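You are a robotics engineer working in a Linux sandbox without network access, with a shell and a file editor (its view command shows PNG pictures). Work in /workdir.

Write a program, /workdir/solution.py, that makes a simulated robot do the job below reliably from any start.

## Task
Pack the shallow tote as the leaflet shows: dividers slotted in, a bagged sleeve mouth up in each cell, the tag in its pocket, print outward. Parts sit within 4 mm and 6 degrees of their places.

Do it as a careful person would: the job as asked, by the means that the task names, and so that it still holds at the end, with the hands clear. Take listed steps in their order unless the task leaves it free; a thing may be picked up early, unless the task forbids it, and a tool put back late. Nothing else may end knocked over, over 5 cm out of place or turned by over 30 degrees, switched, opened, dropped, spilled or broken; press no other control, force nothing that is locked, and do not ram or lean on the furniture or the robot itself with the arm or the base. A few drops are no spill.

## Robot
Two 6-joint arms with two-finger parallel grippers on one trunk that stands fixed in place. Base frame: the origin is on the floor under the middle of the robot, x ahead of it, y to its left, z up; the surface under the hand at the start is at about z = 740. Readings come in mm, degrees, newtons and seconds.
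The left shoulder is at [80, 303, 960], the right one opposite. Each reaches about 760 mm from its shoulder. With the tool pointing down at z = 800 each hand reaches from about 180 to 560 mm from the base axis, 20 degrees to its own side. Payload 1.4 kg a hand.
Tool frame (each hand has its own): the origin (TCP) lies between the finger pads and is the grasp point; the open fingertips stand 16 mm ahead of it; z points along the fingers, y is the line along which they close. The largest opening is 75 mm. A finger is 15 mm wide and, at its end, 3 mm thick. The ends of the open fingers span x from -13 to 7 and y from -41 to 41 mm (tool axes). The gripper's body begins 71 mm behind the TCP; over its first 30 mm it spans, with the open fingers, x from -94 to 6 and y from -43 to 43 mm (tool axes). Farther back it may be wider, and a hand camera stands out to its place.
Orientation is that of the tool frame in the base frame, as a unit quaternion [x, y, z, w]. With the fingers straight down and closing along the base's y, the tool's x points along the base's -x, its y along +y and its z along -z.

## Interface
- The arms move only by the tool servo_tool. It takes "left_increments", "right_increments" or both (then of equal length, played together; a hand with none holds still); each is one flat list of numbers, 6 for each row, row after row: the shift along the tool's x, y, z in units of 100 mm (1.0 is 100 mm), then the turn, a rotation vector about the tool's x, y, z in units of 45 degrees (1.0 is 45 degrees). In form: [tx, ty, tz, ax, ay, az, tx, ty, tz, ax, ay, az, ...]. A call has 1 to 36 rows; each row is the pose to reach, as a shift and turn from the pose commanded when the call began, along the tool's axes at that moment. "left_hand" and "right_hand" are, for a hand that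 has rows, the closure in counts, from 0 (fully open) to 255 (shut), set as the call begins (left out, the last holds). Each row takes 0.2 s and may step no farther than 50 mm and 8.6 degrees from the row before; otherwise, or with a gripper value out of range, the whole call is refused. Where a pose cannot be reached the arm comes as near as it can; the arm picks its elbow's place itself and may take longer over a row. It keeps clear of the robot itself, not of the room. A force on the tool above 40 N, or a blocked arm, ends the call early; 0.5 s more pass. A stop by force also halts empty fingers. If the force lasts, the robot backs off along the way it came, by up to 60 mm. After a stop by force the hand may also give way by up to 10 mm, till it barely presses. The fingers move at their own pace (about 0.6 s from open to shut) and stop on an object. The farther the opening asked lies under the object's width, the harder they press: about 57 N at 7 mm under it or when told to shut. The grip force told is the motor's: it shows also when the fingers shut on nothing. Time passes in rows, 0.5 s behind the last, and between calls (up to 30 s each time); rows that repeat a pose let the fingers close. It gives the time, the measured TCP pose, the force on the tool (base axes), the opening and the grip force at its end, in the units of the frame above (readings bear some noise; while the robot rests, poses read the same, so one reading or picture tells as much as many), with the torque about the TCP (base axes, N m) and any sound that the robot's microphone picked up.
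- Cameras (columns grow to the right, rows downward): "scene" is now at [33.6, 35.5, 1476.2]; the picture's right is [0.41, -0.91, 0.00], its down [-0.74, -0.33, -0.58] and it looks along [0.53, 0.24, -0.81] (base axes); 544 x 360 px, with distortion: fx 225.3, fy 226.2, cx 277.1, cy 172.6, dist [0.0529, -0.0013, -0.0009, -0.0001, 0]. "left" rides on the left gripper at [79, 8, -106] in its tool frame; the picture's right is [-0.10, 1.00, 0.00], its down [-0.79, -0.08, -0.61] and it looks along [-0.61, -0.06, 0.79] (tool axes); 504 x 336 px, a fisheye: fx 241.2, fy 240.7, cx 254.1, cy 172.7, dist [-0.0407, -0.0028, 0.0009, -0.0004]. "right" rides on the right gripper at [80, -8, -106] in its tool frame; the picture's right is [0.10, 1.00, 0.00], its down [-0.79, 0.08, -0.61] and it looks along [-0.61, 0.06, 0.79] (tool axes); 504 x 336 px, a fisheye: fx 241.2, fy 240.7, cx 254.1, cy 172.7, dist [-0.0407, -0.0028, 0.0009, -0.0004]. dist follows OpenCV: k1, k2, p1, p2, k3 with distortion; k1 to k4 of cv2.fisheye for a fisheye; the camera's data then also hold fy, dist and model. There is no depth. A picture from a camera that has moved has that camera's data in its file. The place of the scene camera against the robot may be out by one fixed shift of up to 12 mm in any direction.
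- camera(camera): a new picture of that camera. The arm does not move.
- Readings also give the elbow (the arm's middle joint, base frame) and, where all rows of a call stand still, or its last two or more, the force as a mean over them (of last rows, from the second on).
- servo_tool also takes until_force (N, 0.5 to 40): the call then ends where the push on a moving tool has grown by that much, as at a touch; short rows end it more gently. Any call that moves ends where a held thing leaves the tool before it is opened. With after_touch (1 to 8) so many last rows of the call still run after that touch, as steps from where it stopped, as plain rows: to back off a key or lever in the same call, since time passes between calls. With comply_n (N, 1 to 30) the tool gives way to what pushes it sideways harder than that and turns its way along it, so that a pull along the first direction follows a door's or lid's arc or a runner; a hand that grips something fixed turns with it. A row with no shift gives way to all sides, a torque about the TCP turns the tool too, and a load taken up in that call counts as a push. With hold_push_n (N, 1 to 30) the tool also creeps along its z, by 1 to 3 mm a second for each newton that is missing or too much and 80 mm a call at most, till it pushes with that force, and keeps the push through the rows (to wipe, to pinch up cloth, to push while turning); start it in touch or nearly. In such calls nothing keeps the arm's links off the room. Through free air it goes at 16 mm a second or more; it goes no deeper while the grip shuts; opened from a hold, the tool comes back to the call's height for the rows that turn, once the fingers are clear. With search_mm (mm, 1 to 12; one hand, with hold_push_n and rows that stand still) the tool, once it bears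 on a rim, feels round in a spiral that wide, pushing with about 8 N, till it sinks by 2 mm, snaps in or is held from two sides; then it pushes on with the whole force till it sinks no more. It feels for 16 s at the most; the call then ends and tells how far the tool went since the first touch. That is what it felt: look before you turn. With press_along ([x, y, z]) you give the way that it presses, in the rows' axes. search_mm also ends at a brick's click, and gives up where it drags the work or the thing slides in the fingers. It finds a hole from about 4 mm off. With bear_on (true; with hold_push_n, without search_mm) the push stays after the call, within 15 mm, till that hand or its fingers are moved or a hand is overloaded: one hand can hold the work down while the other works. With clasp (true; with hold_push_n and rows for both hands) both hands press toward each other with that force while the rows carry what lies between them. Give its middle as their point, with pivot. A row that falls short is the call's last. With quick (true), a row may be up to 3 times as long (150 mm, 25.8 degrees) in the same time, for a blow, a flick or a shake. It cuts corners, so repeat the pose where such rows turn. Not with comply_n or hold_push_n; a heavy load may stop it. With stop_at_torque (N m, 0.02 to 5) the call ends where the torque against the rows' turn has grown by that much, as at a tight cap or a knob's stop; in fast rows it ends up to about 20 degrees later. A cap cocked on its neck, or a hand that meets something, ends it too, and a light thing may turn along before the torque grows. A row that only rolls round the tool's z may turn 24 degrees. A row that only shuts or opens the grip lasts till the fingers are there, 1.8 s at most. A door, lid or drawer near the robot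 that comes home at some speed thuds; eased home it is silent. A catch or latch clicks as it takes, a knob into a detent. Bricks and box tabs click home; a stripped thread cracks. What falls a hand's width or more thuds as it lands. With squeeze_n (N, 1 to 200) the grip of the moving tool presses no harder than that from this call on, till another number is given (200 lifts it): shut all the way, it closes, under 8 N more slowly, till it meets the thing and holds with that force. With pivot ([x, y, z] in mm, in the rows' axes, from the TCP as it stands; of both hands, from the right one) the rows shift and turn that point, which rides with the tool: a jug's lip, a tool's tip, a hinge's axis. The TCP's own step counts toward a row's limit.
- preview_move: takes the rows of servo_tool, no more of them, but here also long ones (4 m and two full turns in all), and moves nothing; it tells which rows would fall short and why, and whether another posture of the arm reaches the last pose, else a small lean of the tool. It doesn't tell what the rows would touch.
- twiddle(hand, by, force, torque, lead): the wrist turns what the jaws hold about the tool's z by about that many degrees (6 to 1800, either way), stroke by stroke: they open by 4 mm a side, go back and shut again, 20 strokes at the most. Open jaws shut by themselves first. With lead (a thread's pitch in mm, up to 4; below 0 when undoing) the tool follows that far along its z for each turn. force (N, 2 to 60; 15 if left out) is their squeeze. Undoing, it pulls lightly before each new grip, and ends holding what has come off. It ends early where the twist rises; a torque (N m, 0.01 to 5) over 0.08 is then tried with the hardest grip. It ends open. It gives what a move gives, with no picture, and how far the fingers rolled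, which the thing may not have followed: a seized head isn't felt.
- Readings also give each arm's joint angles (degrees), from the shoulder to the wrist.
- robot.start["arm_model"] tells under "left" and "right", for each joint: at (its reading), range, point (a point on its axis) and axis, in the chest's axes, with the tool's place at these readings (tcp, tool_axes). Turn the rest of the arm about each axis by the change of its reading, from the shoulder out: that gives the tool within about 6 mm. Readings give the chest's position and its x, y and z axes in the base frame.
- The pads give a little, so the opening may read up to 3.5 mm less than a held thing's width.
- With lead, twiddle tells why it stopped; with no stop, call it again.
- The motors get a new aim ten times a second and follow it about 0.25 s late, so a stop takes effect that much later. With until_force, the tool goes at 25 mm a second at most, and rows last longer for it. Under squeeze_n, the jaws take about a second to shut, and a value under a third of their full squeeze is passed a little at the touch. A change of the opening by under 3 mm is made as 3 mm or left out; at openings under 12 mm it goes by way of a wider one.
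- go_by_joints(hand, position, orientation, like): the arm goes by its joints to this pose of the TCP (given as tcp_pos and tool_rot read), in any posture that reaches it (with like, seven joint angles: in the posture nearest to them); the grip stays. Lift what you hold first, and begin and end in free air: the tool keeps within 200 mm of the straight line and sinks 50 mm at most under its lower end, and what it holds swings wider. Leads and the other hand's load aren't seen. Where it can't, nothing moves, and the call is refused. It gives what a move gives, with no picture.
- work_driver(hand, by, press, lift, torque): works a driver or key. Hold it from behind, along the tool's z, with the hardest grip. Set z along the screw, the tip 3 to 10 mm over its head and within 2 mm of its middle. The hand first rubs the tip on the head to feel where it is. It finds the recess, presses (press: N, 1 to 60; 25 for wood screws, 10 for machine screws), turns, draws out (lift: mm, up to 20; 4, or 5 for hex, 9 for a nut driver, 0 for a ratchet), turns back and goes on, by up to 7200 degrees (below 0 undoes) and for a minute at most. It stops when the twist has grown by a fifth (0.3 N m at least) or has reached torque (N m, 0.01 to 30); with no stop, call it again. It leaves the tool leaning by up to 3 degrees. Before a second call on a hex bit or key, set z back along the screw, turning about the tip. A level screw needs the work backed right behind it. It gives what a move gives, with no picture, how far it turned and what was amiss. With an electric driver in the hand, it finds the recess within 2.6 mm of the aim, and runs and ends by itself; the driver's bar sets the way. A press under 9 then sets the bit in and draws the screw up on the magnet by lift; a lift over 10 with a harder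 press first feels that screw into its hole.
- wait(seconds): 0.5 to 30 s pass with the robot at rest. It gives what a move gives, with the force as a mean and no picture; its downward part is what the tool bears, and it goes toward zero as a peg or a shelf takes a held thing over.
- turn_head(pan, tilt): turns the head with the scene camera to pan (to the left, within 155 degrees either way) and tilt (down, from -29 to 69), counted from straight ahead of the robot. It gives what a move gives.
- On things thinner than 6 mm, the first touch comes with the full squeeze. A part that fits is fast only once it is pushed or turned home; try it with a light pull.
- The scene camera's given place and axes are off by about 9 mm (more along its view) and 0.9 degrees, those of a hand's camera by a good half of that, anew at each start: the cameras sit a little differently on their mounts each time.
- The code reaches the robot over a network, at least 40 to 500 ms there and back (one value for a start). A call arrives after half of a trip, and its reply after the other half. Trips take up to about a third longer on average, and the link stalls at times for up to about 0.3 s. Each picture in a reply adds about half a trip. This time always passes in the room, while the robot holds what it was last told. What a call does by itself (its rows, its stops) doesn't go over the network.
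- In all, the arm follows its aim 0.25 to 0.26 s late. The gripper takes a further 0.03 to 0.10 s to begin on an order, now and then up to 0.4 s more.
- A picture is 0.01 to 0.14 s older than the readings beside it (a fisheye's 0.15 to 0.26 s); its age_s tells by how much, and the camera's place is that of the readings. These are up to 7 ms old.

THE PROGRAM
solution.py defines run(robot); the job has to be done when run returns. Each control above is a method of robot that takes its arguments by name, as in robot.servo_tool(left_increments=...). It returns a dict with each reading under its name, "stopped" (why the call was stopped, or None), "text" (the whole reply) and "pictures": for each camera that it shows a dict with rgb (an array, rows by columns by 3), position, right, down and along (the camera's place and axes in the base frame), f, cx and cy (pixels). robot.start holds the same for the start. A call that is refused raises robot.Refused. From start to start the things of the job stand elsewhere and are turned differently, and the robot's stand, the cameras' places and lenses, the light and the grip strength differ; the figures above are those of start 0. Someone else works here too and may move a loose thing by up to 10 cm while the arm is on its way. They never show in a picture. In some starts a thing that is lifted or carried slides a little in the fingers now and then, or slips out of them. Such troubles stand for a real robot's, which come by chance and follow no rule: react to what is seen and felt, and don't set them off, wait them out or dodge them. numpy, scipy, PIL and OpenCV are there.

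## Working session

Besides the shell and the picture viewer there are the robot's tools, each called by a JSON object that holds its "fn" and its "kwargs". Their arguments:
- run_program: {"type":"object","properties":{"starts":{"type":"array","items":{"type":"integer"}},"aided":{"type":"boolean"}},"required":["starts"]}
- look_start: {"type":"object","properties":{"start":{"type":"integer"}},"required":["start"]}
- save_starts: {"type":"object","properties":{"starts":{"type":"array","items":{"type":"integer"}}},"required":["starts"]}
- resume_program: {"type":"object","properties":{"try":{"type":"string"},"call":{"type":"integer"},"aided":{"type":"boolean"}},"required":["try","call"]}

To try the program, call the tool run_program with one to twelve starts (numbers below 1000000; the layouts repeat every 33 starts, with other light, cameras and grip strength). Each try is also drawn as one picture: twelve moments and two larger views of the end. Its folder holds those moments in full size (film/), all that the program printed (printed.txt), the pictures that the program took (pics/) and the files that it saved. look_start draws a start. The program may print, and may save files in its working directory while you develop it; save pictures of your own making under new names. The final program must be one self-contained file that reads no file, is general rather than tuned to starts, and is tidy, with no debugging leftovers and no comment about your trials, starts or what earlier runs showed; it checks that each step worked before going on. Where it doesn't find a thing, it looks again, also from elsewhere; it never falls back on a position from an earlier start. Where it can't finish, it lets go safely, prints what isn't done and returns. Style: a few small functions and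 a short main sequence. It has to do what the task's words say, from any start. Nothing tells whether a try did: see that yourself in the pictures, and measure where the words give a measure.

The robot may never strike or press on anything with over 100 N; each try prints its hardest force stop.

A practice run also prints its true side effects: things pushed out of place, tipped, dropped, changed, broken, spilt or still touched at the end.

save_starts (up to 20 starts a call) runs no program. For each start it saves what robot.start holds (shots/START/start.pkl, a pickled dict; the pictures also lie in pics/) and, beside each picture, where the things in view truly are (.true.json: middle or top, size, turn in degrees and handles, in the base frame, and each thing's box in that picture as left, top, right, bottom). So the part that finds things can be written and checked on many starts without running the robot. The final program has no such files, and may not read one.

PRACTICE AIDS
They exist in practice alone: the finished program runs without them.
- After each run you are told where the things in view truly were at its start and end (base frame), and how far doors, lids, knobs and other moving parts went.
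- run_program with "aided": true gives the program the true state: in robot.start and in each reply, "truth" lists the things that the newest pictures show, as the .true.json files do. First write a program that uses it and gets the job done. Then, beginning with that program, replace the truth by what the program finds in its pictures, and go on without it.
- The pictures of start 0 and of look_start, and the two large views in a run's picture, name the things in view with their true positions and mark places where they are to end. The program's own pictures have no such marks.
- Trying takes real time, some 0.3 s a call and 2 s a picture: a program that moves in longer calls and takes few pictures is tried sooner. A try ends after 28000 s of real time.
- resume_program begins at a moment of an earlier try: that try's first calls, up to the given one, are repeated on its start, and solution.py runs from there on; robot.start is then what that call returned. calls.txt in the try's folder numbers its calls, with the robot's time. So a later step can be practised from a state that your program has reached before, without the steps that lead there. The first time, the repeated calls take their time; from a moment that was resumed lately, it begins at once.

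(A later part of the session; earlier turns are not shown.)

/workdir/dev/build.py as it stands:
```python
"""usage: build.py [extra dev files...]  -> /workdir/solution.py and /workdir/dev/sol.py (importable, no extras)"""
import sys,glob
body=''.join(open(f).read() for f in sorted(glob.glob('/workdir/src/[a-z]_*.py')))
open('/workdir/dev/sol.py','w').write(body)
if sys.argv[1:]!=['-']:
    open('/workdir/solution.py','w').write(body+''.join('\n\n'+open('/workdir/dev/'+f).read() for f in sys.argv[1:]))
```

{"fn": "run_program", "kwargs": {"starts": [130,131,132,133,134,135,136,137,138,139,140,141]}}

```text
start 130: the program ran to its end; ended at 717 s after 367 calls; force stops 0; side effects: none; picture: runs/041_start130/film.png
truly, at the start (base frame, mm): shallow blue tote middle [401.0, 166.0, 770.0], turned 162.0 degrees; long divider middle [389.0, -89.0, 768.0], turned -11.0 degrees; cross divider middle [429.0, -146.0, 768.0], turned -11.0 degrees; cross divider middle [419.0, -193.0, 768.0], turned -11.0 degrees; cross divider middle [410.0, -240.0, 768.0], turned -11.0 degrees; green tote tag middle [255.0, -171.0, 783.0], turned -101.0 degrees; small bagged sleeve middle [271.0, 397.0, 755.0], turned 168.0 degrees; small bagged sleeve middle [264.0, 491.0, 755.0], turned 80.0 degrees; small bagged sleeve middle [343.0, 614.0, 755.0], turned -30.0 degrees; small bagged sleeve middle [385.0, 420.0, 755.0], turned 49.0 degrees; small bagged sleeve middle [429.0, 670.0, 755.0], turned -22.0 degrees; small bagged sleeve middle [435.0, 572.0, 755.0], turned 101.0 degrees; small bagged sleeve middle [545.0, 485.0, 755.0], turned 1.0 degrees; small bagged sleeve middle [576.0, 595.0, 755.0], turned -22.0 degrees; divider stand middle [372.0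, -159.0, 753.0], turned -101.0 degrees; yellow grease tin middle [315.0, -695.0, 755.0], turned -100.0 degrees
truly, at the end (base frame, mm): shallow blue tote middle [401.0, 158.0, 770.0], turned 92.0 degrees; long divider middle [398.0, 158.0, 764.0], turned -88.0 degrees; cross divider middle [398.0, 158.0, 764.0], turned 2.0 degrees; cross divider middle [401.0, 89.0, 764.0], turned 2.0 degrees; cross divider middle [396.0, 227.0, 764.0], turned 2.0 degrees; green tote tag middle [500.0, 161.0, 785.0], turned 92.0 degrees; small bagged sleeve middle [441.0, 194.0, 759.0], turned 20.0 degrees; small bagged sleeve middle [443.0, 123.0, 759.0], turned -82.0 degrees; small bagged sleeve middle [351.0, 260.0, 759.0], turned 169.0 degrees; small bagged sleeve middle [446.0, 55.0, 759.0], turned -51.0 degrees; small bagged sleeve middle [357.0, 54.0, 759.0], turned -169.0 degrees; small bagged sleeve middle [352.0, 192.0, 759.0], turned 0.0 degrees; small bagged sleeve middle [354.0, 122.0, 759.0], turned -116.0 degrees; small bagged sleeve middle [438.0, 262.0, 759.0], turned -153.0 degrees; yellow grease tin middle [315.0, -695.0, 755.0], turned -100.0 degrees; blue bearing box middle [270.0, -790.0, 751.0], turned -84.0 degrees
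Setback: the sleeve is not in the middle of its seat.

start 131: the program ran to its end; ended at 884 s after 494 calls; force stops 0; side effects: none; picture: runs/041_start131/film.png
truly, at the start (base frame, mm): shallow blue tote middle [565.0, 29.0, 770.0], turned -102.0 degrees; long divider middle [528.0, -223.0, 768.0], turned 5.0 degrees; cross divider middle [582.0, -267.0, 768.0], turned 5.0 degrees; cross divider middle [585.0, -315.0, 768.0], turned 5.0 degrees; cross divider middle [589.0, -363.0, 768.0], turned 5.0 degrees; green tote tag middle [422.0, -339.0, 783.0], turned -85.0 degrees; small bagged sleeve middle [528.0, 280.0, 755.0], turned -29.0 degrees; small bagged sleeve middle [382.0, 377.0, 755.0], turned -49.0 degrees; small bagged sleeve middle [434.0, 554.0, 755.0], turned 116.0 degrees; small bagged sleeve middle [634.0, 256.0, 755.0], turned 160.0 degrees; small bagged sleeve middle [452.0, 272.0, 755.0], turned -87.0 degrees; small bagged sleeve middle [665.0, 534.0, 755.0], turned -64.0 degrees; small bagged sleeve middle [383.0, 181.0, 755.0], turned -34.0 degrees; small bagged sleeve middle [552.0, 423.0, 755.0], turned -93.0 degrees; divider stand middle [531.0, -295.0, 753.0], turned -85.0 degrees
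truly, at the end (base frame, mm): shallow blue tote middle [468.0, 77.0, 770.0], turned -95.0 degrees; long divider middle [471.0, 77.0, 764.0], turned 85.0 degrees; cross divider middle [471.0, 77.0, 764.0], turned -5.0 degrees; cross divider middle [478.0, 145.0, 764.0], turned -5.0 degrees; cross divider middle [465.0, 8.0, 764.0], turned -5.0 degrees; green tote tag middle [370.0, 85.0, 785.0], turned -95.0 degrees; small bagged sleeve middle [520.0, 109.0, 759.0], turned -94.0 degrees; small bagged sleeve middle [430.0, 117.0, 759.0], turned -160.0 degrees; small bagged sleeve middle [506.0, -29.0, 759.0], turned 20.0 degrees; small bagged sleeve middle [418.0, -24.0, 759.0], turned 50.0 degrees; small bagged sleeve middle [436.0, 186.0, 759.0], turned 162.0 degrees; small bagged sleeve middle [424.0, 48.0, 759.0], turned 170.0 degrees; small bagged sleeve middle [513.0, 40.0, 759.0], turned -41.0 degrees; small bagged sleeve middle [525.0, 178.0, 759.0], turned 172.0 degrees; yellow grease tin middle [465.0, -795.0, 755.0], turned -100.0 degrees

start 132: the program ran to its end; ended at 638 s after 397 calls; force stops 0; side effects: none; picture: runs/041_start132/film.png
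truly, at the start (base frame, mm): shallow blue tote middle [538.0, 149.0, 770.0], turned 170.0 degrees; long divider middle [503.0, -108.0, 768.0], turned 8.0 degrees; cross divider middle [559.0, -148.0, 768.0], turned 8.0 degrees; cross divider middle [565.0, -196.0, 768.0], turned 8.0 degrees; cross divider middle [572.0, -243.0, 768.0], turned 8.0 degrees; green tote tag middle [403.0, -229.0, 783.0], turned -82.0 degrees; small bagged sleeve middle [574.0, 343.0, 755.0], turned 9.0 degrees; small bagged sleeve middle [411.0, 347.0, 755.0], turned 87.0 degrees; small bagged sleeve middle [525.0, 475.0, 755.0], turned -41.0 degrees; small bagged sleeve middle [335.0, 460.0, 755.0], turned 125.0 degrees; small bagged sleeve middle [419.0, 482.0, 755.0], turned 146.0 degrees; small bagged sleeve middle [649.0, 459.0, 755.0], turned 60.0 degrees; small bagged sleeve middle [530.0, 586.0, 755.0], turned 17.0 degrees; small bagged sleeve middle [322.0, 224.0, 755.0], turned -52.0 degrees; divider stand middle [510.0, -179.0, 753.0], turned -82.0 degrees
truly, at the end (base frame, mm): shallow blue tote middle [420.0, 90.0, 770.0], turned -79.0 degrees; long divider middle [423.0, 91.0, 764.0], turned 101.0 degrees; cross divider middle [423.0, 90.0, 764.0], turned 11.0 degrees; cross divider middle [410.0, 159.0, 764.0], turned 11.0 degrees; cross divider middle [436.0, 23.0, 764.0], turned 11.0 degrees; green tote tag middle [324.0, 72.0, 785.0], turned -79.0 degrees; small bagged sleeve middle [460.0, 132.0, 759.0], turned -54.0 degrees; small bagged sleeve middle [359.0, 183.0, 759.0], turned -6.0 degrees; small bagged sleeve middle [474.0, 66.0, 759.0], turned -127.0 degrees; small bagged sleeve middle [371.0, 114.0, 759.0], turned 9.0 degrees; small bagged sleeve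 middle [486.0, -2.0, 759.0], turned 54.0 degrees; small bagged sleeve middle [401.0, -20.0, 759.0], turned -48.0 degrees; small bagged sleeve middle [446.0, 200.0, 759.0], turned -76.0 degrees; small bagged sleeve middle [387.0, 47.0, 759.0], turned -116.0 degrees; yellow grease tin middle [415.0, -745.0, 755.0], turned -100.0 degrees; blue bearing box middle [370.0, -840.0, 751.0], turned -84.0 degrees
Setback: what the left hand held has slipped out.
Setback: what the left hand held has slipped out.

start 133: the program ran to its end; ended at 725 s after 396 calls; force stops 0; side effects: none; picture: runs/041_start133/film.png
truly, at the start (base frame, mm): shallow blue tote middle [337.0, 40.0, 770.0], turned -95.0 degrees; long divider middle [428.0, -224.0, 768.0], turned -10.0 degrees; cross divider middle [470.0, -280.0, 768.0], turned -10.0 degrees; cross divider middle [462.0, -327.0, 768.0], turned -10.0 degrees; cross divider middle [454.0, -375.0, 768.0], turned -10.0 degrees; green tote tag middle [297.0, -311.0, 783.0], turned -100.0 degrees; small bagged sleeve middle [583.0, 453.0, 755.0], turned 68.0 degrees; small bagged sleeve middle [407.0, 279.0, 755.0], turned -173.0 degrees; small bagged sleeve middle [477.0, 534.0, 755.0], turned -40.0 degrees; small bagged sleeve middle [574.0, 165.0, 755.0], turned 111.0 degrees; small bagged sleeve middle [307.0, 291.0, 755.0], turned 154.0 degrees; small bagged sleeve middle [275.0, 398.0, 755.0], turned 116.0 degrees; small bagged sleeve middle [572.0, 78.0, 755.0], turned 140.0 degrees; small bagged sleeve middle [574.0, 282.0, 755.0], turned -160.0 degrees; divider stand middle [414.0, -295.0, 753.0], turned -100.0 degrees
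truly, at the end (base frame, mm): shallow blue tote middle [337.0, 39.0, 770.0], turned -95.0 degrees; long divider middle [341.0, 39.0, 764.0], turned 85.0 degrees; cross divider middle [342.0, 38.0, 764.0], turned -5.0 degrees; cross divider middle [348.0, 108.0, 764.0], turned -6.0 degrees; cross divider middle [335.0, -30.0, 764.0], turned -5.0 degrees; green tote tag middle [238.0, 48.0, 785.0], turned -95.0 degrees; small bagged sleeve middle [289.0, -61.0, 759.0], turned -51.0 degrees; small bagged sleeve middle [308.0, 149.0, 759.0], turned 91.0 degrees; small bagged sleeve middle [376.0, -68.0, 759.0], turned -152.0 degrees; small bagged sleeve middle [389.0, 69.0, 759.0], turned 44.0 degrees; small bagged sleeve middle [301.0, 78.0, 759.0], turned 58.0 degrees; small bagged sleeve middle [293.0, 9.0, 759.0], turned -40.0 degrees; small bagged sleeve middle [395.0, 140.0, 759.0], turned 89.0 degrees; small bagged sleeve middle [383.0, 0.0, 759.0], turned 119.0 degrees; yellow grease tin middle [315.0, -795.0, 755.0], turned -100.0 degrees; blue bearing box middle [270.0, -890.0, 751.0], turned -84.0 degrees
Setback: a sleeve has to be reached in another way.
Setback: the sleeve is not in the middle of its seat.

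start 134: the program ran to its end; ended at 718 s after 374 calls; force stops 0; side effects: none; picture: runs/041_start134/film.png
truly, at the start (base frame, mm): shallow blue tote middle [509.0, 57.0, 770.0], turned -13.0 degrees; long divider middle [521.0, -133.0, 768.0], turned -6.0 degrees; cross divider middle [566.0, -186.0, 768.0], turned -6.0 degrees; cross divider middle [561.0, -234.0, 768.0], turned -6.0 degrees; cross divider middle [556.0, -281.0, 768.0], turned -6.0 degrees; green tote tag middle [396.0, -228.0, 783.0], turned -96.0 degrees; small bagged sleeve middle [425.0, 351.0, 755.0], turned -158.0 degrees; small bagged sleeve middle [614.0, 304.0, 755.0], turned -88.0 degrees; small bagged sleeve middle [442.0, 435.0, 755.0], turned 99.0 degrees; small bagged sleeve middle [488.0, 267.0, 755.0], turned 11.0 degrees; small bagged sleeve middle [476.0, 533.0, 755.0], turned 82.0 degrees; small bagged sleeve middle [668.0, 523.0, 755.0], turned 151.0 degrees; small bagged sleeve middle [703.0, 246.0, 755.0], turned 19.0 degrees; small bagged sleeve middle [566.0, 408.0, 755.0], turned -136.0 degrees; divider stand middle [511.0, -204.0, 753.0], turned -96.0 degrees
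truly, at the end (base frame, mm): shallow blue tote middle [473.0, 112.0, 770.0], turned -81.0 degrees; long divider middle [478.0, 113.0, 764.0], turned -81.0 degrees; cross divider middle [477.0, 113.0, 764.0], turned 9.0 degrees; cross divider middle [467.0, 181.0, 764.0], turned 9.0 degrees; cross divider middle [489.0, 45.0, 764.0], turned 9.0 degrees; green tote tag middle [377.0, 98.0, 785.0], turned -81.0 degrees; small bagged sleeve middle [426.0, 139.0, 759.0], turned 106.0 degrees; small bagged sleeve middle [504.0, 223.0, 759.0], turned -154.0 degrees; small bagged sleeve middle [417.0, 210.0, 759.0], turned 18.0 degrees; small bagged sleeve middle [537.0, 18.0, 759.0], turned 65.0 degrees; small bagged sleeve middle [525.0, 86.0, 759.0], turned -13.0 degrees; small bagged sleeve middle [450.0, 5.0, 759.0], turned 41.0 degrees; small bagged sleeve middle [437.0, 72.0, 759.0], turned -46.0 degrees; small bagged sleeve middle [517.0, 155.0, 759.0], turned 144.0 degrees

start 135: the program ran to its end; ended at 733 s after 347 calls; force stops 0; side effects: none; picture: runs/041_start135/film.png
truly, at the start (base frame, mm): shallow blue tote middle [448.0, 141.0, 770.0], turned -91.0 degrees; long divider middle [456.0, -104.0, 768.0], turned 5.0 degrees; cross divider middle [510.0, -148.0, 768.0], turned 5.0 degrees; cross divider middle [514.0, -196.0, 768.0], turned 5.0 degrees; cross divider middle [518.0, -244.0, 768.0], turned 5.0 degrees; green tote tag middle [350.0, -220.0, 783.0], turned -85.0 degrees; small bagged sleeve middle [300.0, 192.0, 755.0], turned -87.0 degrees; small bagged sleeve middle [321.0, 597.0, 755.0], turned 175.0 degrees; small bagged sleeve middle [367.0, 403.0, 755.0], turned 161.0 degrees; small bagged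 sleeve middle [453.0, 343.0, 755.0], turned 54.0 degrees; small bagged sleeve middle [483.0, 672.0, 755.0], turned -98.0 degrees; small bagged sleeve middle [259.0, 400.0, 755.0], turned -26.0 degrees; small bagged sleeve middle [608.0, 71.0, 755.0], turned 141.0 degrees; small bagged sleeve middle [524.0, 424.0, 755.0], turned -177.0 degrees; yellow grease tin middle [365.0, -695.0, 755.0], turned -100.0 degrees; divider stand middle [460.0, -176.0, 753.0], turned -85.0 degrees
truly, at the end (base frame, mm): shallow blue tote middle [425.0, 111.0, 770.0], turned -70.0 degrees; long divider middle [429.0, 113.0, 764.0], turned -70.0 degrees; cross divider middle [430.0, 113.0, 764.0], turned 20.0 degrees; cross divider middle [406.0, 177.0, 764.0], turned 20.0 degrees; cross divider middle [454.0, 48.0, 764.0], turned 20.0 degrees; green tote tag middle [333.0, 78.0, 785.0], turned -70.0 degrees; small bagged sleeve middle [482.0, 96.0, 759.0], turned -126.0 degrees; small bagged sleeve middle [350.0, 194.0, 759.0], turned 60.0 degrees; small bagged sleeve middle [376.0, 127.0, 759.0], turned 77.0 degrees; small bagged sleeve middle [505.0, 31.0, 759.0], turned -15.0 degrees; small bagged sleeve middle [434.0, 226.0, 759.0], turned 163.0 degrees; small bagged sleeve middle [399.0, 64.0, 759.0], turned -170.0 degrees; small bagged sleeve middle [424.0, 0.0, 759.0], turned 28.0 degrees; small bagged sleeve middle [458.0, 161.0, 759.0], turned 85.0 degrees; yellow grease tin middle [365.0, -695.0, 755.0], turned -100.0 degrees; blue bearing box middle [320.0, -790.0, 751.0], turned -84.0 degrees
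Setback: a sleeve is not where it was.

start 136: the program ran to its end; ended at 1334 s after 561 calls; force stops 0; side effects: none; picture: runs/041_start136/film.png
truly, at the start (base frame, mm): shallow blue tote middle [408.0, 139.0, 770.0], turned -93.0 degrees; long divider middle [378.0, -92.0, 768.0], turned 14.0 degrees; cross divider middle [437.0, -127.0, 768.0], turned 14.0 degrees; cross divider middle [449.0, -173.0, 768.0], turned 14.0 degrees; cross divider middle [460.0, -220.0, 768.0], turned 14.0 degrees; green tote tag middle [291.0, -223.0, 783.0], turned -76.0 degrees; small bagged sleeve middle [250.0, 561.0, 755.0], turned -89.0 degrees; small bagged sleeve middle [455.0, 579.0, 755.0], turned 121.0 degrees; small bagged sleeve middle [373.0, 476.0, 755.0], turned 156.0 degrees; small bagged sleeve middle [251.0, 120.0, 755.0], turned -98.0 degrees; small bagged sleeve middle [552.0, 489.0, 755.0], turned -134.0 degrees; small bagged sleeve middle [297.0, 377.0, 755.0], turned -58.0 degrees; small bagged sleeve middle [464.0, 370.0, 755.0], turned 141.0 degrees; small bagged sleeve middle [551.0, 348.0, 755.0], turned -102.0 degrees; divider stand middle [392.0, -162.0, 753.0], turned -76.0 degrees
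truly, at the end (base frame, mm): shallow blue tote middle [408.0, 149.0, 770.0], turned -59.0 degrees; long divider middle [412.0, 152.0, 764.0], turned -59.0 degrees; cross divider middle [412.0, 152.0, 764.0], turned 31.0 degrees; cross divider middle [376.0, 211.0, 764.0], turned 31.0 degrees; cross divider middle [448.0, 93.0, 764.0], turned 31.0 degrees; green tote tag middle [291.0, -223.0, 783.0], turned -76.0 degrees; small bagged sleeve middle [356.0, 158.0, 759.0], turned 155.0 degrees; small bagged sleeve middle [468.0, 145.0, 759.0], turned 48.0 degrees; small bagged sleeve middle [320.0, 218.0, 759.0], turned 67.0 degrees; small bagged sleeve middle [394.0, 97.0, 759.0], turned 54.0 degrees; small bagged sleeve middle [396.0, 264.0, 759.0], turned 168.0 degrees; small bagged sleeve middle [429.0, 41.0, 759.0], turned -142.0 degrees; small bagged sleeve middle [504.0, 87.0, 759.0], turned 66.0 degrees; small bagged sleeve middle [432.0, 204.0, 759.0], turned -145.0 degrees; yellow grease tin middle [315.0, -695.0, 755.0], turned -100.0 degrees; blue bearing box middle [270.0, -790.0, 751.0], turned -84.0 degrees
Setback: what the left hand held has slipped out.
Setback: what the left hand held has slipped out.
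Setback: the sleeve's seat is out of reach.
Setback: what the left hand held has slipped out.
Setback: the stand is not where it was.
Setback: the stand is not where it was.
Setback: the stand is not where it was.
Setback: the stand is not where it was.
Setback: the stand is not where it was.
Setback: the stand is not where it was.
Setback: the stand is not where it was.
Setback: the stand is not where it was.
Setback: the stand is not where it was.
Setback: the stand is not where it was.
Setback: the stand is not where it was.
Setback: the stand is not where it was.
Stopped: there were too many setbacks in one step.
Not in place: tag

start 137: the program ran to its end; ended at 618 s after 346 calls; force stops 0; side effects: none; picture: runs/041_start137/film.png
truly, at the start (base frame, mm): shallow blue tote middle [508.0, -46.0, 770.0], turned 6.0 degrees; long divider middle [514.0, -237.0, 768.0], turned 9.0 degrees; cross divider middle [570.0, -277.0, 768.0], turned 9.0 degrees; cross divider middle [577.0, -325.0, 768.0], turned 9.0 degrees; cross divider middle [584.0, -372.0, 768.0], turned 9.0 degrees; green tote tag middle [416.0, -360.0, 783.0], turned -81.0 degrees; small bagged sleeve middle [629.0, 154.0, 755.0], turned -166.0 degrees; small bagged sleeve middle [409.0, 317.0, 755.0], turned -57.0 degrees; small bagged sleeve middle [312.0, 299.0, 755.0], turned -100.0 degrees; small bagged sleeve middle [525.0, 177.0, 755.0], turned -177.0 degrees; small bagged sleeve middle [339.0, 505.0, 755.0], turned 116.0 degrees; small bagged sleeve middle [396.0, 415.0, 755.0], turned -29.0 degrees; small bagged sleeve middle [348.0, 161.0, 755.0], turned 152.0 degrees; small bagged sleeve middle [522.0, 371.0, 755.0], turned 112.0 degrees; divider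 stand middle [522.0, -309.0, 753.0], turned -81.0 degrees
truly, at the end (base frame, mm): shallow blue tote middle [390.0, -13.0, 770.0], turned -88.0 degrees; long divider middle [393.0, -13.0, 764.0], turned -88.0 degrees; cross divider middle [394.0, -13.0, 764.0], turned 2.0 degrees; cross divider middle [392.0, 56.0, 764.0], turned 2.0 degrees; cross divider middle [395.0, -82.0, 764.0], turned 2.0 degrees; green tote tag middle [292.0, -16.0, 785.0], turned -88.0 degrees; small bagged sleeve middle [354.0, -118.0, 759.0], turned 108.0 degrees; small bagged sleeve middle [442.0, -115.0, 759.0], turned -129.0 degrees; small bagged sleeve middle [351.0, -48.0, 759.0], turned 158.0 degrees; small bagged sleeve middle [437.0, 93.0, 759.0], turned 96.0 degrees; small bagged sleeve middle [347.0, 90.0, 759.0], turned -16.0 degrees; small bagged sleeve middle [439.0, -45.0, 759.0], turned -102.0 degrees; small bagged sleeve middle [349.0, 21.0, 759.0], turned 110.0 degrees; small bagged sleeve middle [437.0, 24.0, 759.0], turned 10.0 degrees

start 138: the program ran to its end; ended at 681 s after 420 calls; force stops 0; side effects: none; picture: runs/041_start138/film.png
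truly, at the start (base frame, mm): shallow blue tote middle [425.0, 125.0, 770.0], turned 94.0 degrees; long divider middle [409.0, -128.0, 768.0], turned -5.0 degrees; cross divider middle [455.0, -180.0, 768.0], turned -5.0 degrees; cross divider middle [450.0, -228.0, 768.0], turned -5.0 degrees; cross divider middle [446.0, -275.0, 768.0], turned -5.0 degrees; green tote tag middle [285.0, -224.0, 783.0], turned -95.0 degrees; small bagged sleeve middle [262.0, 99.0, 755.0], turned -29.0 degrees; small bagged sleeve middle [194.0, 497.0, 755.0], turned -53.0 degrees; small bagged sleeve middle [236.0, 400.0, 755.0], turned -59.0 degrees; small bagged sleeve middle [360.0, 335.0, 755.0], turned -101.0 degrees; small bagged sleeve middle [366.0, 469.0, 755.0], turned 101.0 degrees; small bagged sleeve middle [277.0, 479.0, 755.0], turned 20.0 degrees; small bagged sleeve middle [207.0, 248.0, 755.0], turned 109.0 degrees; small bagged sleeve middle [219.0, 592.0, 755.0], turned -126.0 degrees; divider stand middle [400.0, -199.0, 753.0], turned -95.0 degrees; yellow grease tin middle [265.0, -695.0, 755.0], turned -100.0 degrees
truly, at the end (base frame, mm): shallow blue tote middle [378.0, 98.0, 770.0], turned 24.0 degrees; long divider middle [376.0, 101.0, 764.0], turned -156.0 degrees; cross divider middle [377.0, 101.0, 764.0], turned -66.0 degrees; cross divider middle [314.0, 72.0, 764.0], turned -66.0 degrees; cross divider middle [440.0, 129.0, 764.0], turned -66.0 degrees; green tote tag middle [419.0, 9.0, 785.0], turned 25.0 degrees; small bagged sleeve middle [262.0, 98.0, 759.0], turned -36.0 degrees; small bagged sleeve middle [364.0, 47.0, 759.0], turned 31.0 degrees; small bagged sleeve middle [427.0, 75.0, 759.0], turned 85.0 degrees; small bagged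 sleeve middle [454.0, 185.0, 759.0], turned 118.0 degrees; small bagged sleeve middle [328.0, 130.0, 759.0], turned -85.0 degrees; small bagged sleeve middle [302.0, 18.0, 759.0], turned 179.0 degrees; small bagged sleeve middle [490.0, 103.0, 759.0], turned -107.0 degrees; small bagged sleeve middle [391.0, 156.0, 759.0], turned 18.0 degrees; yellow grease tin middle [265.0, -695.0, 755.0], turned -100.0 degrees; blue bearing box middle [220.0, -790.0, 751.0], turned -84.0 degrees
Setback: the sleeve's seat is out of reach.

start 139: the program ran to its end; ended at 750 s after 374 calls; force stops 0; side effects: none; picture: runs/041_start139/film.png
truly, at the start (base frame, mm): shallow blue tote middle [477.0, -46.0, 770.0], turned -92.0 degrees; long divider middle [458.0, -291.0, 768.0], turned -17.0 degrees; cross divider middle [492.0, -352.0, 768.0], turned -17.0 degrees; cross divider middle [479.0, -398.0, 768.0], turned -17.0 degrees; cross divider middle [465.0, -444.0, 768.0], turned -17.0 degrees; green tote tag middle [317.0, -361.0, 783.0], turned -107.0 degrees; small bagged sleeve middle [455.0, 356.0, 755.0], turned -24.0 degrees; small bagged sleeve middle [287.0, 82.0, 755.0], turned -158.0 degrees; small bagged sleeve middle [424.0, 173.0, 755.0], turned -21.0 degrees; small bagged sleeve middle [323.0, 176.0, 755.0], turned 44.0 degrees; small bagged sleeve middle [702.0, 244.0, 755.0], turned -121.0 degrees; small bagged sleeve middle [594.0, 188.0, 755.0], turned 54.0 degrees; small bagged sleeve middle [516.0, 230.0, 755.0], turned -87.0 degrees; small bagged sleeve middle [327.0, 319.0, 755.0], turned 39.0 degrees; divider stand middle [435.0, -360.0, 753.0], turned -107.0 degrees
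truly, at the end (base frame, mm): shallow blue tote middle [442.0, 11.0, 770.0], turned -114.0 degrees; long divider middle [445.0, 10.0, 764.0], turned 66.0 degrees; cross divider middle [445.0, 10.0, 764.0], turned -24.0 degrees; cross divider middle [474.0, 73.0, 764.0], turned -24.0 degrees; cross divider middle [418.0, -54.0, 764.0], turned -24.0 degrees; green tote tag middle [353.0, 51.0, 785.0], turned -114.0 degrees; small bagged sleeve middle [444.0, -101.0, 759.0], turned -107.0 degrees; small bagged sleeve middle [448.0, 123.0, 759.0], turned 120.0 degrees; small bagged sleeve middle [472.0, -41.0, 759.0], turned -134.0 degrees; small bagged sleeve middle [418.0, 59.0, 759.0], turned -38.0 degrees; small bagged sleeve middle [364.0, -68.0, 759.0], turned 112.0 degrees; small bagged sleeve middle [528.0, 85.0, 759.0], turned -30.0 degrees; small bagged sleeve middle [502.0, 23.0, 759.0], turned -155.0 degrees; small bagged sleeve middle [391.0, -4.0, 759.0], turned -74.0 degrees

start 140: the program ran to its end; ended at 740 s after 417 calls; force stops 0; side effects: none; picture: runs/041_start140/film.png
truly, at the start (base frame, mm): shallow blue tote middle [401.0, 100.0, 770.0], turned -90.0 degrees; long divider middle [431.0, -128.0, 768.0], turned -13.0 degrees; cross divider middle [469.0, -186.0, 768.0], turned -13.0 degrees; cross divider middle [458.0, -233.0, 768.0], turned -13.0 degrees; cross divider middle [446.0, -280.0, 768.0], turned -13.0 degrees; green tote tag middle [294.0, -205.0, 783.0], turned -103.0 degrees; small bagged sleeve middle [268.0, 329.0, 755.0], turned -54.0 degrees; small bagged sleeve middle [248.0, 60.0, 755.0], turned 98.0 degrees; small bagged sleeve middle [408.0, 345.0, 755.0], turned -122.0 degrees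; small bagged sleeve middle [546.0, 427.0, 755.0], turned 152.0 degrees; small bagged sleeve middle [335.0, 455.0, 755.0], turned -157.0 degrees; small bagged sleeve middle [535.0, 504.0, 755.0], turned -76.0 degrees; small bagged sleeve middle [544.0, 312.0, 755.0], turned -126.0 degrees; small bagged sleeve middle [252.0, 605.0, 755.0], turned -15.0 degrees; divider stand middle [412.0, -198.0, 753.0], turned -103.0 degrees
truly, at the end (base frame, mm): shallow blue tote middle [399.0, 125.0, 770.0], turned -94.0 degrees; long divider middle [403.0, 125.0, 764.0], turned 86.0 degrees; cross divider middle [403.0, 125.0, 764.0], turned -4.0 degrees; cross divider middle [408.0, 194.0, 764.0], turned -4.0 degrees; cross divider middle [399.0, 57.0, 764.0], turned -4.0 degrees; green tote tag middle [301.0, 132.0, 785.0], turned -93.0 degrees; small bagged sleeve middle [359.0, 162.0, 759.0], turned 152.0 degrees; small bagged sleeve middle [356.0, 94.0, 759.0], turned 80.0 degrees; small bagged sleeve middle [351.0, 24.0, 759.0], turned -27.0 degrees; small bagged sleeve middle [450.0, 158.0, 759.0], turned 74.0 degrees; small bagged sleeve middle [364.0, 232.0, 759.0], turned 110.0 degrees; small bagged sleeve middle [454.0, 225.0, 759.0], turned 125.0 degrees; small bagged sleeve middle [444.0, 88.0, 759.0], turned 156.0 degrees; small bagged sleeve middle [440.0, 17.0, 759.0], turned -168.0 degrees; yellow grease tin middle [315.0, -745.0, 755.0], turned -100.0 degrees; blue bearing box middle [270.0, -840.0, 751.0], turned -84.0 degrees
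Setback: what the left hand held has slipped out.
Setback: what the left hand held has slipped out.
Setback: the sleeve's seat is out of reach.

start 141: the program ran to its end; ended at 1311 s after 586 calls; force stops 0; side effects: none; picture: runs/041_start141/film.png
truly, at the start (base frame, mm): shallow blue tote middle [411.0, -116.0, 770.0], turned -93.0 degrees; long divider middle [413.0, -316.0, 768.0], turned 2.0 degrees; cross divider middle [465.0, -362.0, 768.0], turned 2.0 degrees; cross divider middle [466.0, -410.0, 768.0], turned 2.0 degrees; cross divider middle [468.0, -458.0, 768.0], turned 2.0 degrees; green tote tag middle [302.0, -427.0, 783.0], turned -88.0 degrees; small bagged sleeve middle [446.0, 437.0, 755.0], turned 46.0 degrees; small bagged sleeve middle [232.0, 15.0, 755.0], turned 171.0 degrees; small bagged sleeve middle [275.0, 240.0, 755.0], turned 71.0 degrees; small bagged sleeve middle [366.0, 123.0, 755.0], turned -157.0 degrees; small bagged sleeve middle [357.0, 279.0, 755.0], turned 127.0 degrees; small bagged sleeve middle [469.0, 276.0, 755.0], turned 176.0 degrees; small bagged sleeve middle [540.0, 89.0, 755.0], turned 72.0 degrees; small bagged sleeve middle [258.0, 93.0, 755.0], turned -69.0 degrees; divider stand middle [413.0, -388.0, 753.0], turned -88.0 degrees; tote leaflet middle [728.0, -141.0, 873.0], turned -89.0 degrees
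truly, at the end (base frame, mm): shallow blue tote middle [384.0, -48.0, 770.0], turned -135.0 degrees; long divider middle [386.0, -50.0, 764.0], turned 45.0 degrees; cross divider middle [386.0, -50.0, 764.0], turned -45.0 degrees; cross divider middle [435.0, -1.0, 764.0], turned -45.0 degrees; cross divider middle [337.0, -99.0, 764.0], turned -45.0 degrees; green tote tag middle [314.0, 21.0, 785.0], turned -135.0 degrees; small bagged sleeve middle [441.0, -57.0, 759.0], turned -74.0 degrees; small bagged sleeve middle [280.0, -92.0, 759.0], turned -57.0 degrees; small bagged sleeve middle [332.0, -44.0, 759.0], turned 161.0 degrees; small bagged sleeve middle [345.0, -155.0, 759.0], turned 127.0 degrees; small bagged sleeve middle [429.0, 53.0, 759.0], turned -8.0 degrees; small bagged sleeve middle [393.0, -107.0, 759.0], turned 70.0 degrees; small bagged sleeve middle [491.0, -9.0, 759.0], turned -19.0 degrees; small bagged sleeve middle [378.0, 6.0, 759.0], turned 15.0 degrees; divider stand middle [413.0, -388.0, 753.0], turned -88.0 degrees
Setback: what the right hand held has slipped out.
Setback: what the left hand held has slipped out.
Setback: no sleeve is within reach.
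Setback: a sleeve is not where it was.
Setback: a sleeve is not where it was.
```

```bash
cd /workdir; ls runs/041_start136/pics | tail -30 | tr '\n' ' '; tail -130 runs/041_start136/calls.txt | head -60 | tr '\n' ';'; python - <<'E'
import glob,cv2,numpy as np
f=sorted(glob.glob('/workdir/runs/041_start136/pics/*.png'))
ims=[cv2.resize(cv2.imread(x),(816,544)) for x in f[-4:]]
print(f[-4:])
cv2.imwrite('/tmp/a.png',np.vstack([np.hstack(ims[:2]),np.hstack(ims[2:])]))
E
```

```text
569_left.json 569_left.png 571_left.json 571_left.png 574_right.json 574_right.png 579_scene.json 579_scene.png 581_left.json 581_left.png 583_left.json 583_left.png 585_left.json 585_left.png 587_left.json 587_left.png 590_right.json 590_right.png 595_scene.json 595_scene.png 597_left.json 597_left.png 599_left.json 599_left.png 601_left.json 601_left.png 603_left.json 603_left.png 606_right.json 606_right.png 432 944.1 s servo_tool;433 945.5 s servo_tool;434 946.9 s turn_head;435 947.4 s camera;436 952.5 s servo_tool;437 953.0 s camera;438 955.8 s servo_tool;439 956.2 s camera;440 958.9 s servo_tool;441 959.3 s camera;442 967.2 s servo_tool;443 967.6 s camera;444 969.1 s servo_tool;445 976.2 s servo_tool;446 976.7 s camera;447 984.2 s servo_tool;448 992.4 s servo_tool;449 993.7 s servo_tool;450 995.2 s turn_head;451 995.7 s camera;452 1000.8 s servo_tool;453 1001.3 s camera;454 1004.0 s servo_tool;455 1004.5 s camera;456 1007.2 s servo_tool;457 1007.6 s camera;458 1015.6 s servo_tool;459 1016.0 s camera;460 1017.6 s servo_tool;461 1024.8 s servo_tool;462 1025.2 s camera;463 1032.7 s servo_tool;464 1040.9 s servo_tool;465 1042.3 s servo_tool;466 1043.7 s turn_head;467 1044.1 s camera;468 1049.3 s servo_tool;469 1049.7 s camera;470 1052.5 s servo_tool;471 1052.9 s camera;472 1055.7 s servo_tool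;473 1056.1 s camera;474 1064.1 s servo_tool;475 1064.5 s camera;476 1066.0 s servo_tool;477 1073.1 s servo_tool;478 1073.6 s camera;479 1081.1 s servo_tool;480 1089.3 s servo_tool;481 1090.6 s servo_tool;482 1092.1 s turn_head;483 1092.5 s camera;484 1097.8 s servo_tool;485 1098.2 s camera;486 1100.9 s servo_tool;487 1101.4 s camera;488 1104.1 s servo_tool;489 1104.5 s camera;490 1112.5 s servo_tool;491 1113.0 s camera;['/workdir/runs/041_start136/pics/599_left.png', '/workdir/runs/041_start136/pics/601_left.png', '/workdir/runs/041_start136/pics/603_left.png', '/workdir/runs/041_start136/pics/606_right.png']
```

View /tmp/a.png

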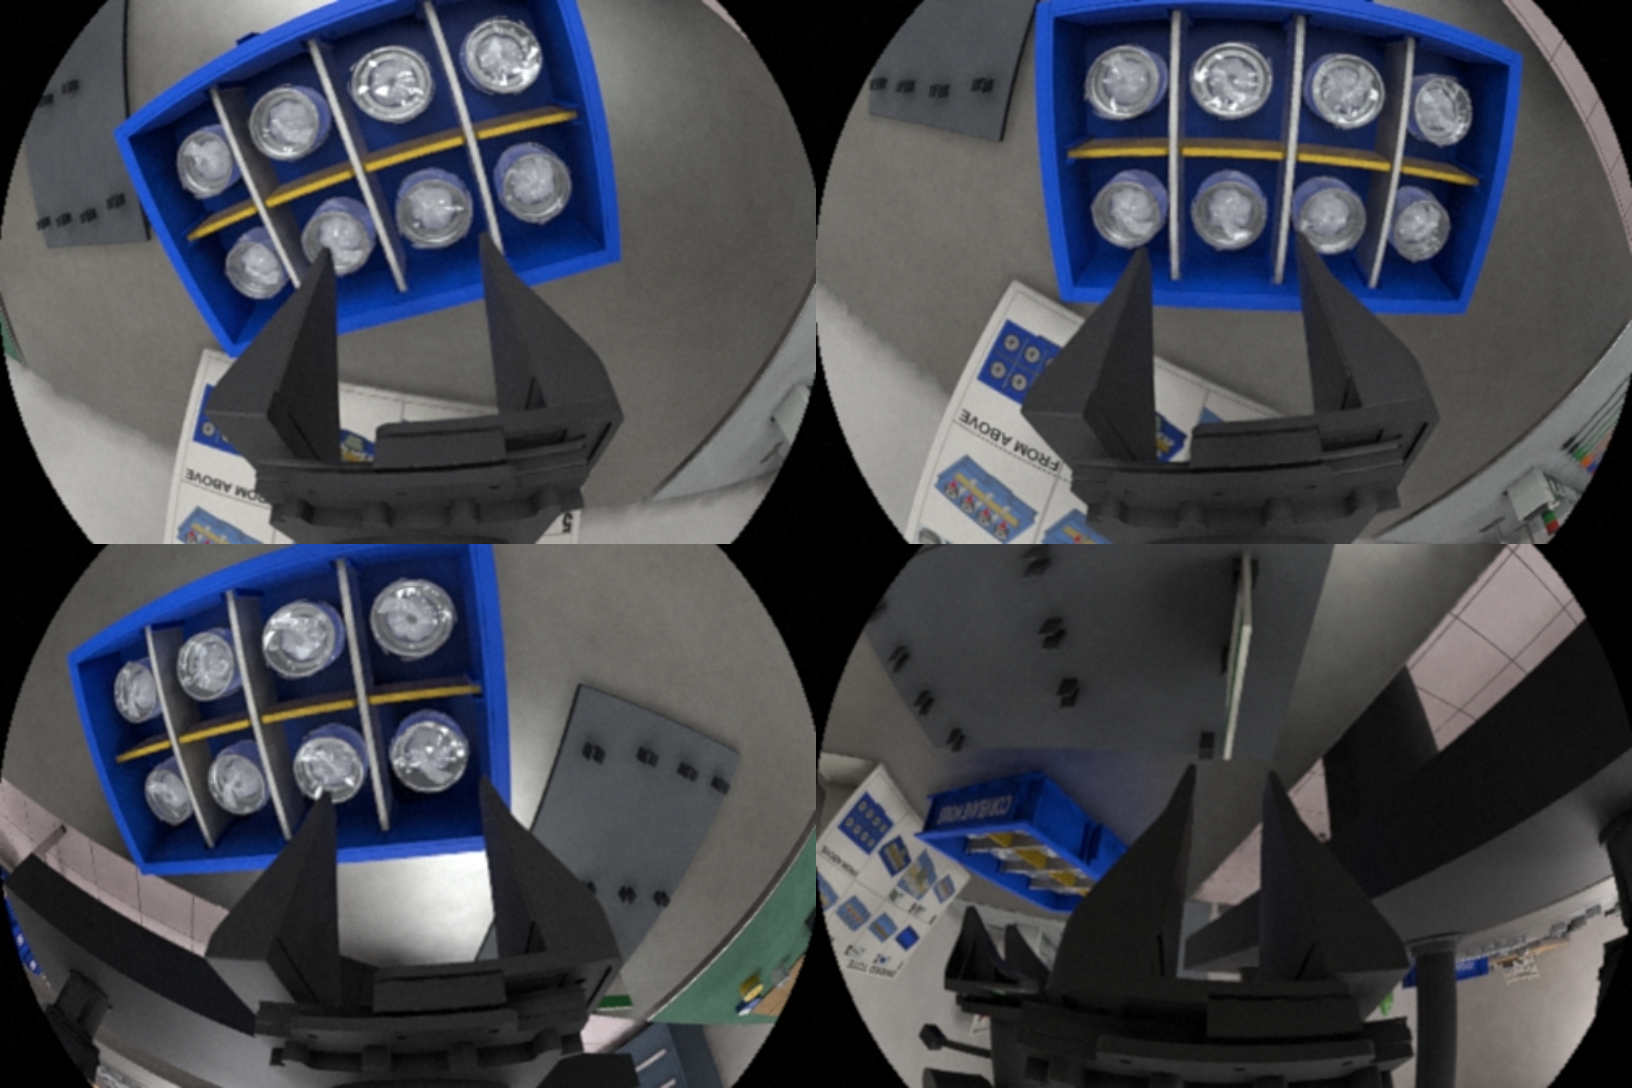

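```bash
cd /workdir; sed -n 1,150p src/c_vision.py; sed -n 220,251p src/c_vision.py; cat runs/041_start136/pics/606_right.json; cat dev/truth.py
```

```text
# ---------------------------------------------------------------- pictures

def sample(image, pixels):
    flat = np.asarray(pixels, np.float32).reshape(len(pixels), -1, 2)
    values = cv2.remap(image, flat[..., 0], flat[..., 1], cv2.INTER_LINEAR)
    return values.reshape(pixels.shape[:-1] + image.shape[2:])


def blur(image, sigma):
    return cv2.GaussianBlur(np.asarray(image, np.float32), (0, 0), sigma)


class Shot:
    """A picture, with the camera's pose as the robot reads it."""

    def __init__(self, camera, picture):
        self.camera, self.picture = camera, picture
        self.rgb = picture['rgb'].astype(np.float32)
        self.told = shift(*picture['position'])
        self.told[:3, :3] = Rotation.from_matrix(np.array([picture[k] for k in ('right', 'down', 'along')]).T).as_matrix()
        rows, columns = np.indices(self.rgb.shape[:2])
        self.clear = np.zeros(rows.shape, np.float32)
        self.clear[2:-2, 2:-2] = 1.
        if picture['model'] == 'fisheye':
            self.clear *= np.hypot(columns - picture['cx'], rows - picture['cy']) < columns.max() / 2 - 5

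    def project(self, points):
        """Pixels of points in the camera's frame."""
        lens, k = self.picture, self.picture['dist']
        radius = np.maximum(norm(points[..., :2], axis=-1), 1e-9)
        if lens['model'] == 'fisheye':
            angle = np.arctan2(radius, points[..., Z])
            scale = angle * np.polyval([k[3], k[2], k[1], k[0], 1.], np.minimum(angle, 1.3) ** 2) / radius
            x, y = points[..., X] * scale, points[..., Y] * scale
        else:
            depth = np.maximum(points[..., Z], radius / 3)
            a, b = points[..., X] / depth, points[..., Y] / depth
            square = a * a + b * b
            scale = np.polyval([k[4], k[1], k[0], 1.], square)
            x = a * scale + 2 * k[2] * a * b + k[3] * (square + 2 * a * a)
            y = b * scale + 2 * k[3] * a * b + k[2] * (square + 2 * b * b)
        return np.stack([lens['cx'] + lens['f'] * x, lens['cy'] + lens['fy'] * y], -1)

    def without(self, hulls):
        """The clear part of the picture, less the hulls of point sets in the camera's frame."""
        covered = np.zeros(self.clear.shape, np.uint8)
        for points in hulls:
            points = points[points[:, Z] > 5.]
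            if len(points) > 2:
                cv2.fillConvexPoly(covered, cv2.convexHull(self.project(points).round().astype(np.int32)), 1)
        return self.clear * (1 - cv2.dilate(covered, np.ones((5, 5), np.uint8)))


# ---------------------------------------------------------------- fitting a model's edges to a picture

Fit = namedtuple('Fit', 'offset spread surprise found share even_share')
EDGE_CONTRAST = 7.


def edge_pixels(shot, pose, edges):
    """Pixels of edge points, and the normals there that point to the high side."""
    pixels, ahead, high = (shot.project(apply(pose, edges[:, :3] + step)) for step in (0., edges[:, 3:6], edges[:, 6:]))
    normals = unit(ahead - pixels)[:, ::-1] * [-1, 1]
    return pixels, normals * np.sign(((high - pixels) * normals).sum(1, keepdims=True))


def edge_peaks(image, clear, pixels, normals, reach):
    """Strength and exact place of the rising edges that cross each normal, in steps of half a pixel."""
    steps = np.arange(-2 * reach - 3, 2 * reach + 4) / 2
    places = pixels[:, None] + normals[:, None] * steps[:, None]
    along = normals[:, None, ::-1] * [-1, 1]
    before, middle, after = (sample(image, places + k * along) for k in (-1, 0, 1))
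    level = (before + middle + after) / 3
    rise = level[:, 4:] - level[:, :-4]
    low, peak, high = rise[:, :-2], rise[:, 1:-1], rise[:, 2:]
    good = (peak >= low) & (peak > high) & (peak > 1.5 * abs(after - before)[:, 3:-3]) & (peak > EDGE_CONTRAST)
    good &= sample(clear, places)[:, 3:-3] > .99
    return peak * good, steps[3:-3] + .25 * (low - high) / np.minimum(low - 2 * peak + high, -1e-6)


def best_trial(strength, jacobian, spread, gate):
    """Breeds random offsets, and tells how far the one that lays the most model points on edges moves them."""
    count = strength.shape[1]
    hits = cv2.dilate(np.minimum(strength / (4 * EDGE_CONTRAST), 1.), np.ones((1, 1 + 2 * int(.75 * gate)), np.uint8))
    random, root = np.random.default_rng(0), np.linalg.cholesky(spread)
    axes = np.linalg.svd(jacobian @ root, full_matrices=False)[2] @ root.T
    trials = random.normal(size=(1500, 6)) * np.linspace(0., 1.5, 1500)[:, None] @ axes
    for _ in range(4):
        columns = np.clip(np.round(2 * trials @ jacobian.T).astype(int) + count // 2, 0, count - 1)
        merit = hits[np.arange(len(hits)), columns].sum(1) - .3 * (trials @ inv(spread) * trials).sum(1)
        best = trials[np.argsort(-merit)[:30]]
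        steps = random.normal(size=(25, 30, 6)) * (random.random((25, 30, 6)) < .25) @ axes
        trials = np.vstack([best, *(best + steps)])
    return jacobian @ best[0]


def fit_edges(shot, model, pose, prior):
    """Refines a pose in the camera's frame, given the covariance of its error.

    The gate for a match narrows from pass to pass, while the search stays wide wherever nothing has matched yet.
    The even share is the lesser of the shares found of the edges along the model's x and of those across it.
    """
    fine, rough = blur(model.feature(shot.rgb), .6), blur(model.rough_feature(shot.rgb), 1.)
    offset, search, gate = np.zeros(6), prior, None
    for _ in range(10):
        edges = model.edges(inv(pose @ twist(offset))[:3, 3])
        pixels, normals = edge_pixels(shot, pose @ twist(offset), edges)
        seen = sample(shot.clear, pixels) > .99 if len(edges) else np.zeros(0, bool)
        if seen.sum() < 10:
            return Fit(offset, prior, 0., 0, 0., 0.)
        points, pixels, normals = edges[seen, :3], pixels[seen], normals[seen]

        def across(offsets):
            return ((shot.project(apply(pose @ twist(offsets), points)) - pixels) * normals).sum(-1)

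        jacobian = slope(across, offset)[1]
        doubt = np.sqrt((jacobian @ search * jacobian).sum(1))
        final = gate == 1.5
        gate = np.clip(.6 * gate if gate else np.percentile(doubt, 90), 1.5, 16.)
        reach = 2 if final else int(np.clip(max(3 * gate, 3.5 * np.percentile(doubt, 97)), 5, 48))
        strength, place = edge_peaks(rough if gate > 2.7 else fine, shot.clear, pixels, normals, reach)
        guess = np.zeros(len(points)) if final else best_trial(strength, jacobian, search, gate)
        merit = np.sqrt(strength) * np.maximum(1 - ((place - guess[:, None]) / gate) ** 2, 0.)
        found, target = merit.max(1) > 0, place[np.arange(len(points)), merit.argmax(1)]
        miss = guess - target
        for _ in range(4):
            weight = found / (1 + (2 * miss / gate) ** 2) ** 2 / gate ** 2
            moved, jacobian = slope(across, offset)
            information = jacobian.T * weight @ jacobian * min(2., 200. / len(points))
            spread = inv(information + inv(prior))
            offset = offset - spread @ (jacobian.T * weight @ (moved - target) * min(2., 200. / len(points)) + inv(prior) @ offset)
            miss = across(offset) - target
        if final:
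            break
        search = inv(jacobian.T * weight @ jacobian * 8. / len(points) + inv(prior))
    found &= abs(miss) < .8
    lengthwise = abs(edges[seen, 3]) > .7
    shares = [found[group].mean() for group in (lengthwise, ~lengthwise) if group.sum() >= 15]
    return Fit(offset, spread, np.sqrt(offset @ inv(prior) @ offset), found.sum(), found.mean(), min(shares + [found.mean()]))


# ---------------------------------------------------------------- what is believed of the arms and the things

LEAST_DOUBT = np.diag(np.repeat([.1, .02], 3) ** 2)
ARM_ERRORS = dict(offset=[1., 1.5, 1.5, 2., 2., 2.], sag=[.01, 1.5, 2., 3., 3., .01],
                  play=[.15, .15, .15, .2, .2, .2], mount=[3.5, 3.5, 7.5, .35, .35, .35])


    def observe(self, shot, name, model, evenness=.6, doubts=()):
        """Fits a model to the picture and takes a sound result in. Tells if it did.

        The further doubts are allowed for only where they lead to a clearly better fit.
        """
        def worth(fit, most_surprise):
            return fit.found * (fit.share >= model.least_share and fit.even_share >= evenness * model.least_share
                                and fit.found >= 15 and fit.surprise < most_surprise)

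        fit = self.fit(shot, name, model)
        found = worth(fit, 3.8)
        if doubts and (fit.share < .85 or not found):
            wider = copy.deepcopy(self)
            for key, sigma in doubts:
                wider.loosen(key, sigma)
            second = wider.fit(shot, name, model)
            if worth(second, 6. if second.share > .8 else 3.8) > 1.15 * found + 4.:
                self.cov, fit, found = wider.cov, second, second.found
        if not found:
            return False
        jacobian = self.relative(shot, name)[1]
        prior = jacobian @ self.cov @ jacobian.T + LEAST_DOUBT
        gain = self.cov @ jacobian.T @ inv(prior)
        self.mean = self.mean + gain @ fit.offset
        self.cov = self.cov - gain @ (prior - fit.spread) @ gain.T
        return True


def tool_reading(reply, hand):
    pose = shift(*reply[hand + '_tcp_pos'])
    pose[:3, :3] = Rotation.from_quat(reply[hand + '_tool_rot']).as_matrix()
    return pose
{"position": [327.0, -335.5, 924.7], "right": [-0.9477, -0.3175, -0.0301], "down": [-0.1678, 0.4159, 0.8938], "along": [-0.2713, 0.8522, -0.4474], "f": 241.2, "cx": 254.1, "cy": 172.7, "fy": 240.7, "dist": [-0.0407, -0.0028, 0.0009, -0.0004], "model": "fisheye", "age_s": 0.244}import json,pickle,numpy as np
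def things(s):
    th={}
    for c in ['scene','left','right']:
        for t in json.load(open(f'/workdir/shots/{s}/pics/000_{c}.true.json'))['things']: th[(t['name'],tuple(t['centre']))]=t
    return list(th.values())
def named(th,n): return [t for t in th if n in t['name']]
def start(s): return pickle.load(open(f'/workdir/shots/{s}/start.pkl','rb'))
```

```bash
cd /workdir; python dev/build.py log.py; cat dev/t_fit.py | head -40
```

```text
"""replays logged fits with the current fit_edges. usage: t_fit.py names nOK [v]"""
import sys,pickle,glob,time; sys.path.insert(0,'/workdir/dev')
import sol; from sol import *
import fits
np.set_printoptions(precision=1,suppress=True,linewidth=200)
ROUGH={'blueness':solid_blue}
def cases(names,nok,runs='/workdir/runs/01[89]*'):
    bad,good=[],[]
    for run in sorted(glob.glob(runs)):
        for p in sorted(glob.glob(run+'/fit*.pkl')):
            f=pickle.load(open(p,'rb')); e=f['edges']
            if not f['n'] or not len(e): continue
            kind=f['name'] if f['name']!='part' else f['feature']
            if kind=='tote' and abs(e[:,0]).max()<139 and abs(e[:,1]).max()<89: kind='inner'
            if kind in names: (good if f['ok'] else bad).append((run,int(p[-7:-4]),kind))
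    rng=np.random.default_rng(0)
    return bad+[good[i] for i in sorted(rng.permutation(len(good))[:nok])]
def model_of(f,kind):
    feat=getattr(sol,f['feature'])
    if kind=='stand':
        fl=[LONG,*CROSSES,TAG]; fl=fl[f['done']:] if f['done']<4 else [TAG] if f['done']<13 else []
        m=stand_model(fl); bl=[block(np.eye(4),[*-STAND_HALF,0.],[*STAND_HALF,STAND_TOP])]+[part_block(p,p.clip) for p in fl]
        def edges(eye): r=m.edges(eye); return r[~hidden(bl,eye,r[:,:3])]
        return m._replace(edges=edges)
    return Model(lambda eye:f['edges'],feat,solid_blue if kind=='tote' else feat,.33 if kind=='sheen' else .5)
def accepted(fit,m,even=.6): return fit.found>=15 and fit.share>=m.least_share and fit.even_share>=even*m.least_share and fit.surprise<=3.8
if __name__=='__main__':
    res={}; t0=time.time()
    for run,k,kind in cases(sys.argv[1].split(','),int(sys.argv[2])):
        f,sh,_=fits.load(run,k); m=model_of(f,kind); old=Fit(*f['fit']); fit=fit_edges(sh,m,f['pose'],f['prior'])
        d=fit.offset-old.offset; moved=np.sqrt(d@inv(fit.spread+old.spread)@d)>4 and norm(d[:3])>1.5
        key=(kind,'ok' if accepted(old,m) else 'FAIL','ok' if accepted(fit,m) else 'FAIL',('better' if fit.found>old.found+2 else 'worse' if fit.found<old.found-2 else 'moved') if moved else '')
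        res[key]=res.get(key,0)+1
        if sys.argv[3:] and (key[1]!=key[2] or key[3] or 'f' in sys.argv[3] and key[2]=='FAIL'): print(run[-11:],k,sh.camera[0],*key,old.found,fit.found,'%.2f/%.2f %.2f/%.2f m%.1f'%(old.share,old.even_share,fit.share,fit.even_share,fit.surprise),old.offset[:3],fit.offset[:3])
    for k in sorted(res): print(*k,res[k],end=' | ')
    print('%.0fs'%(time.time()-t0))
```

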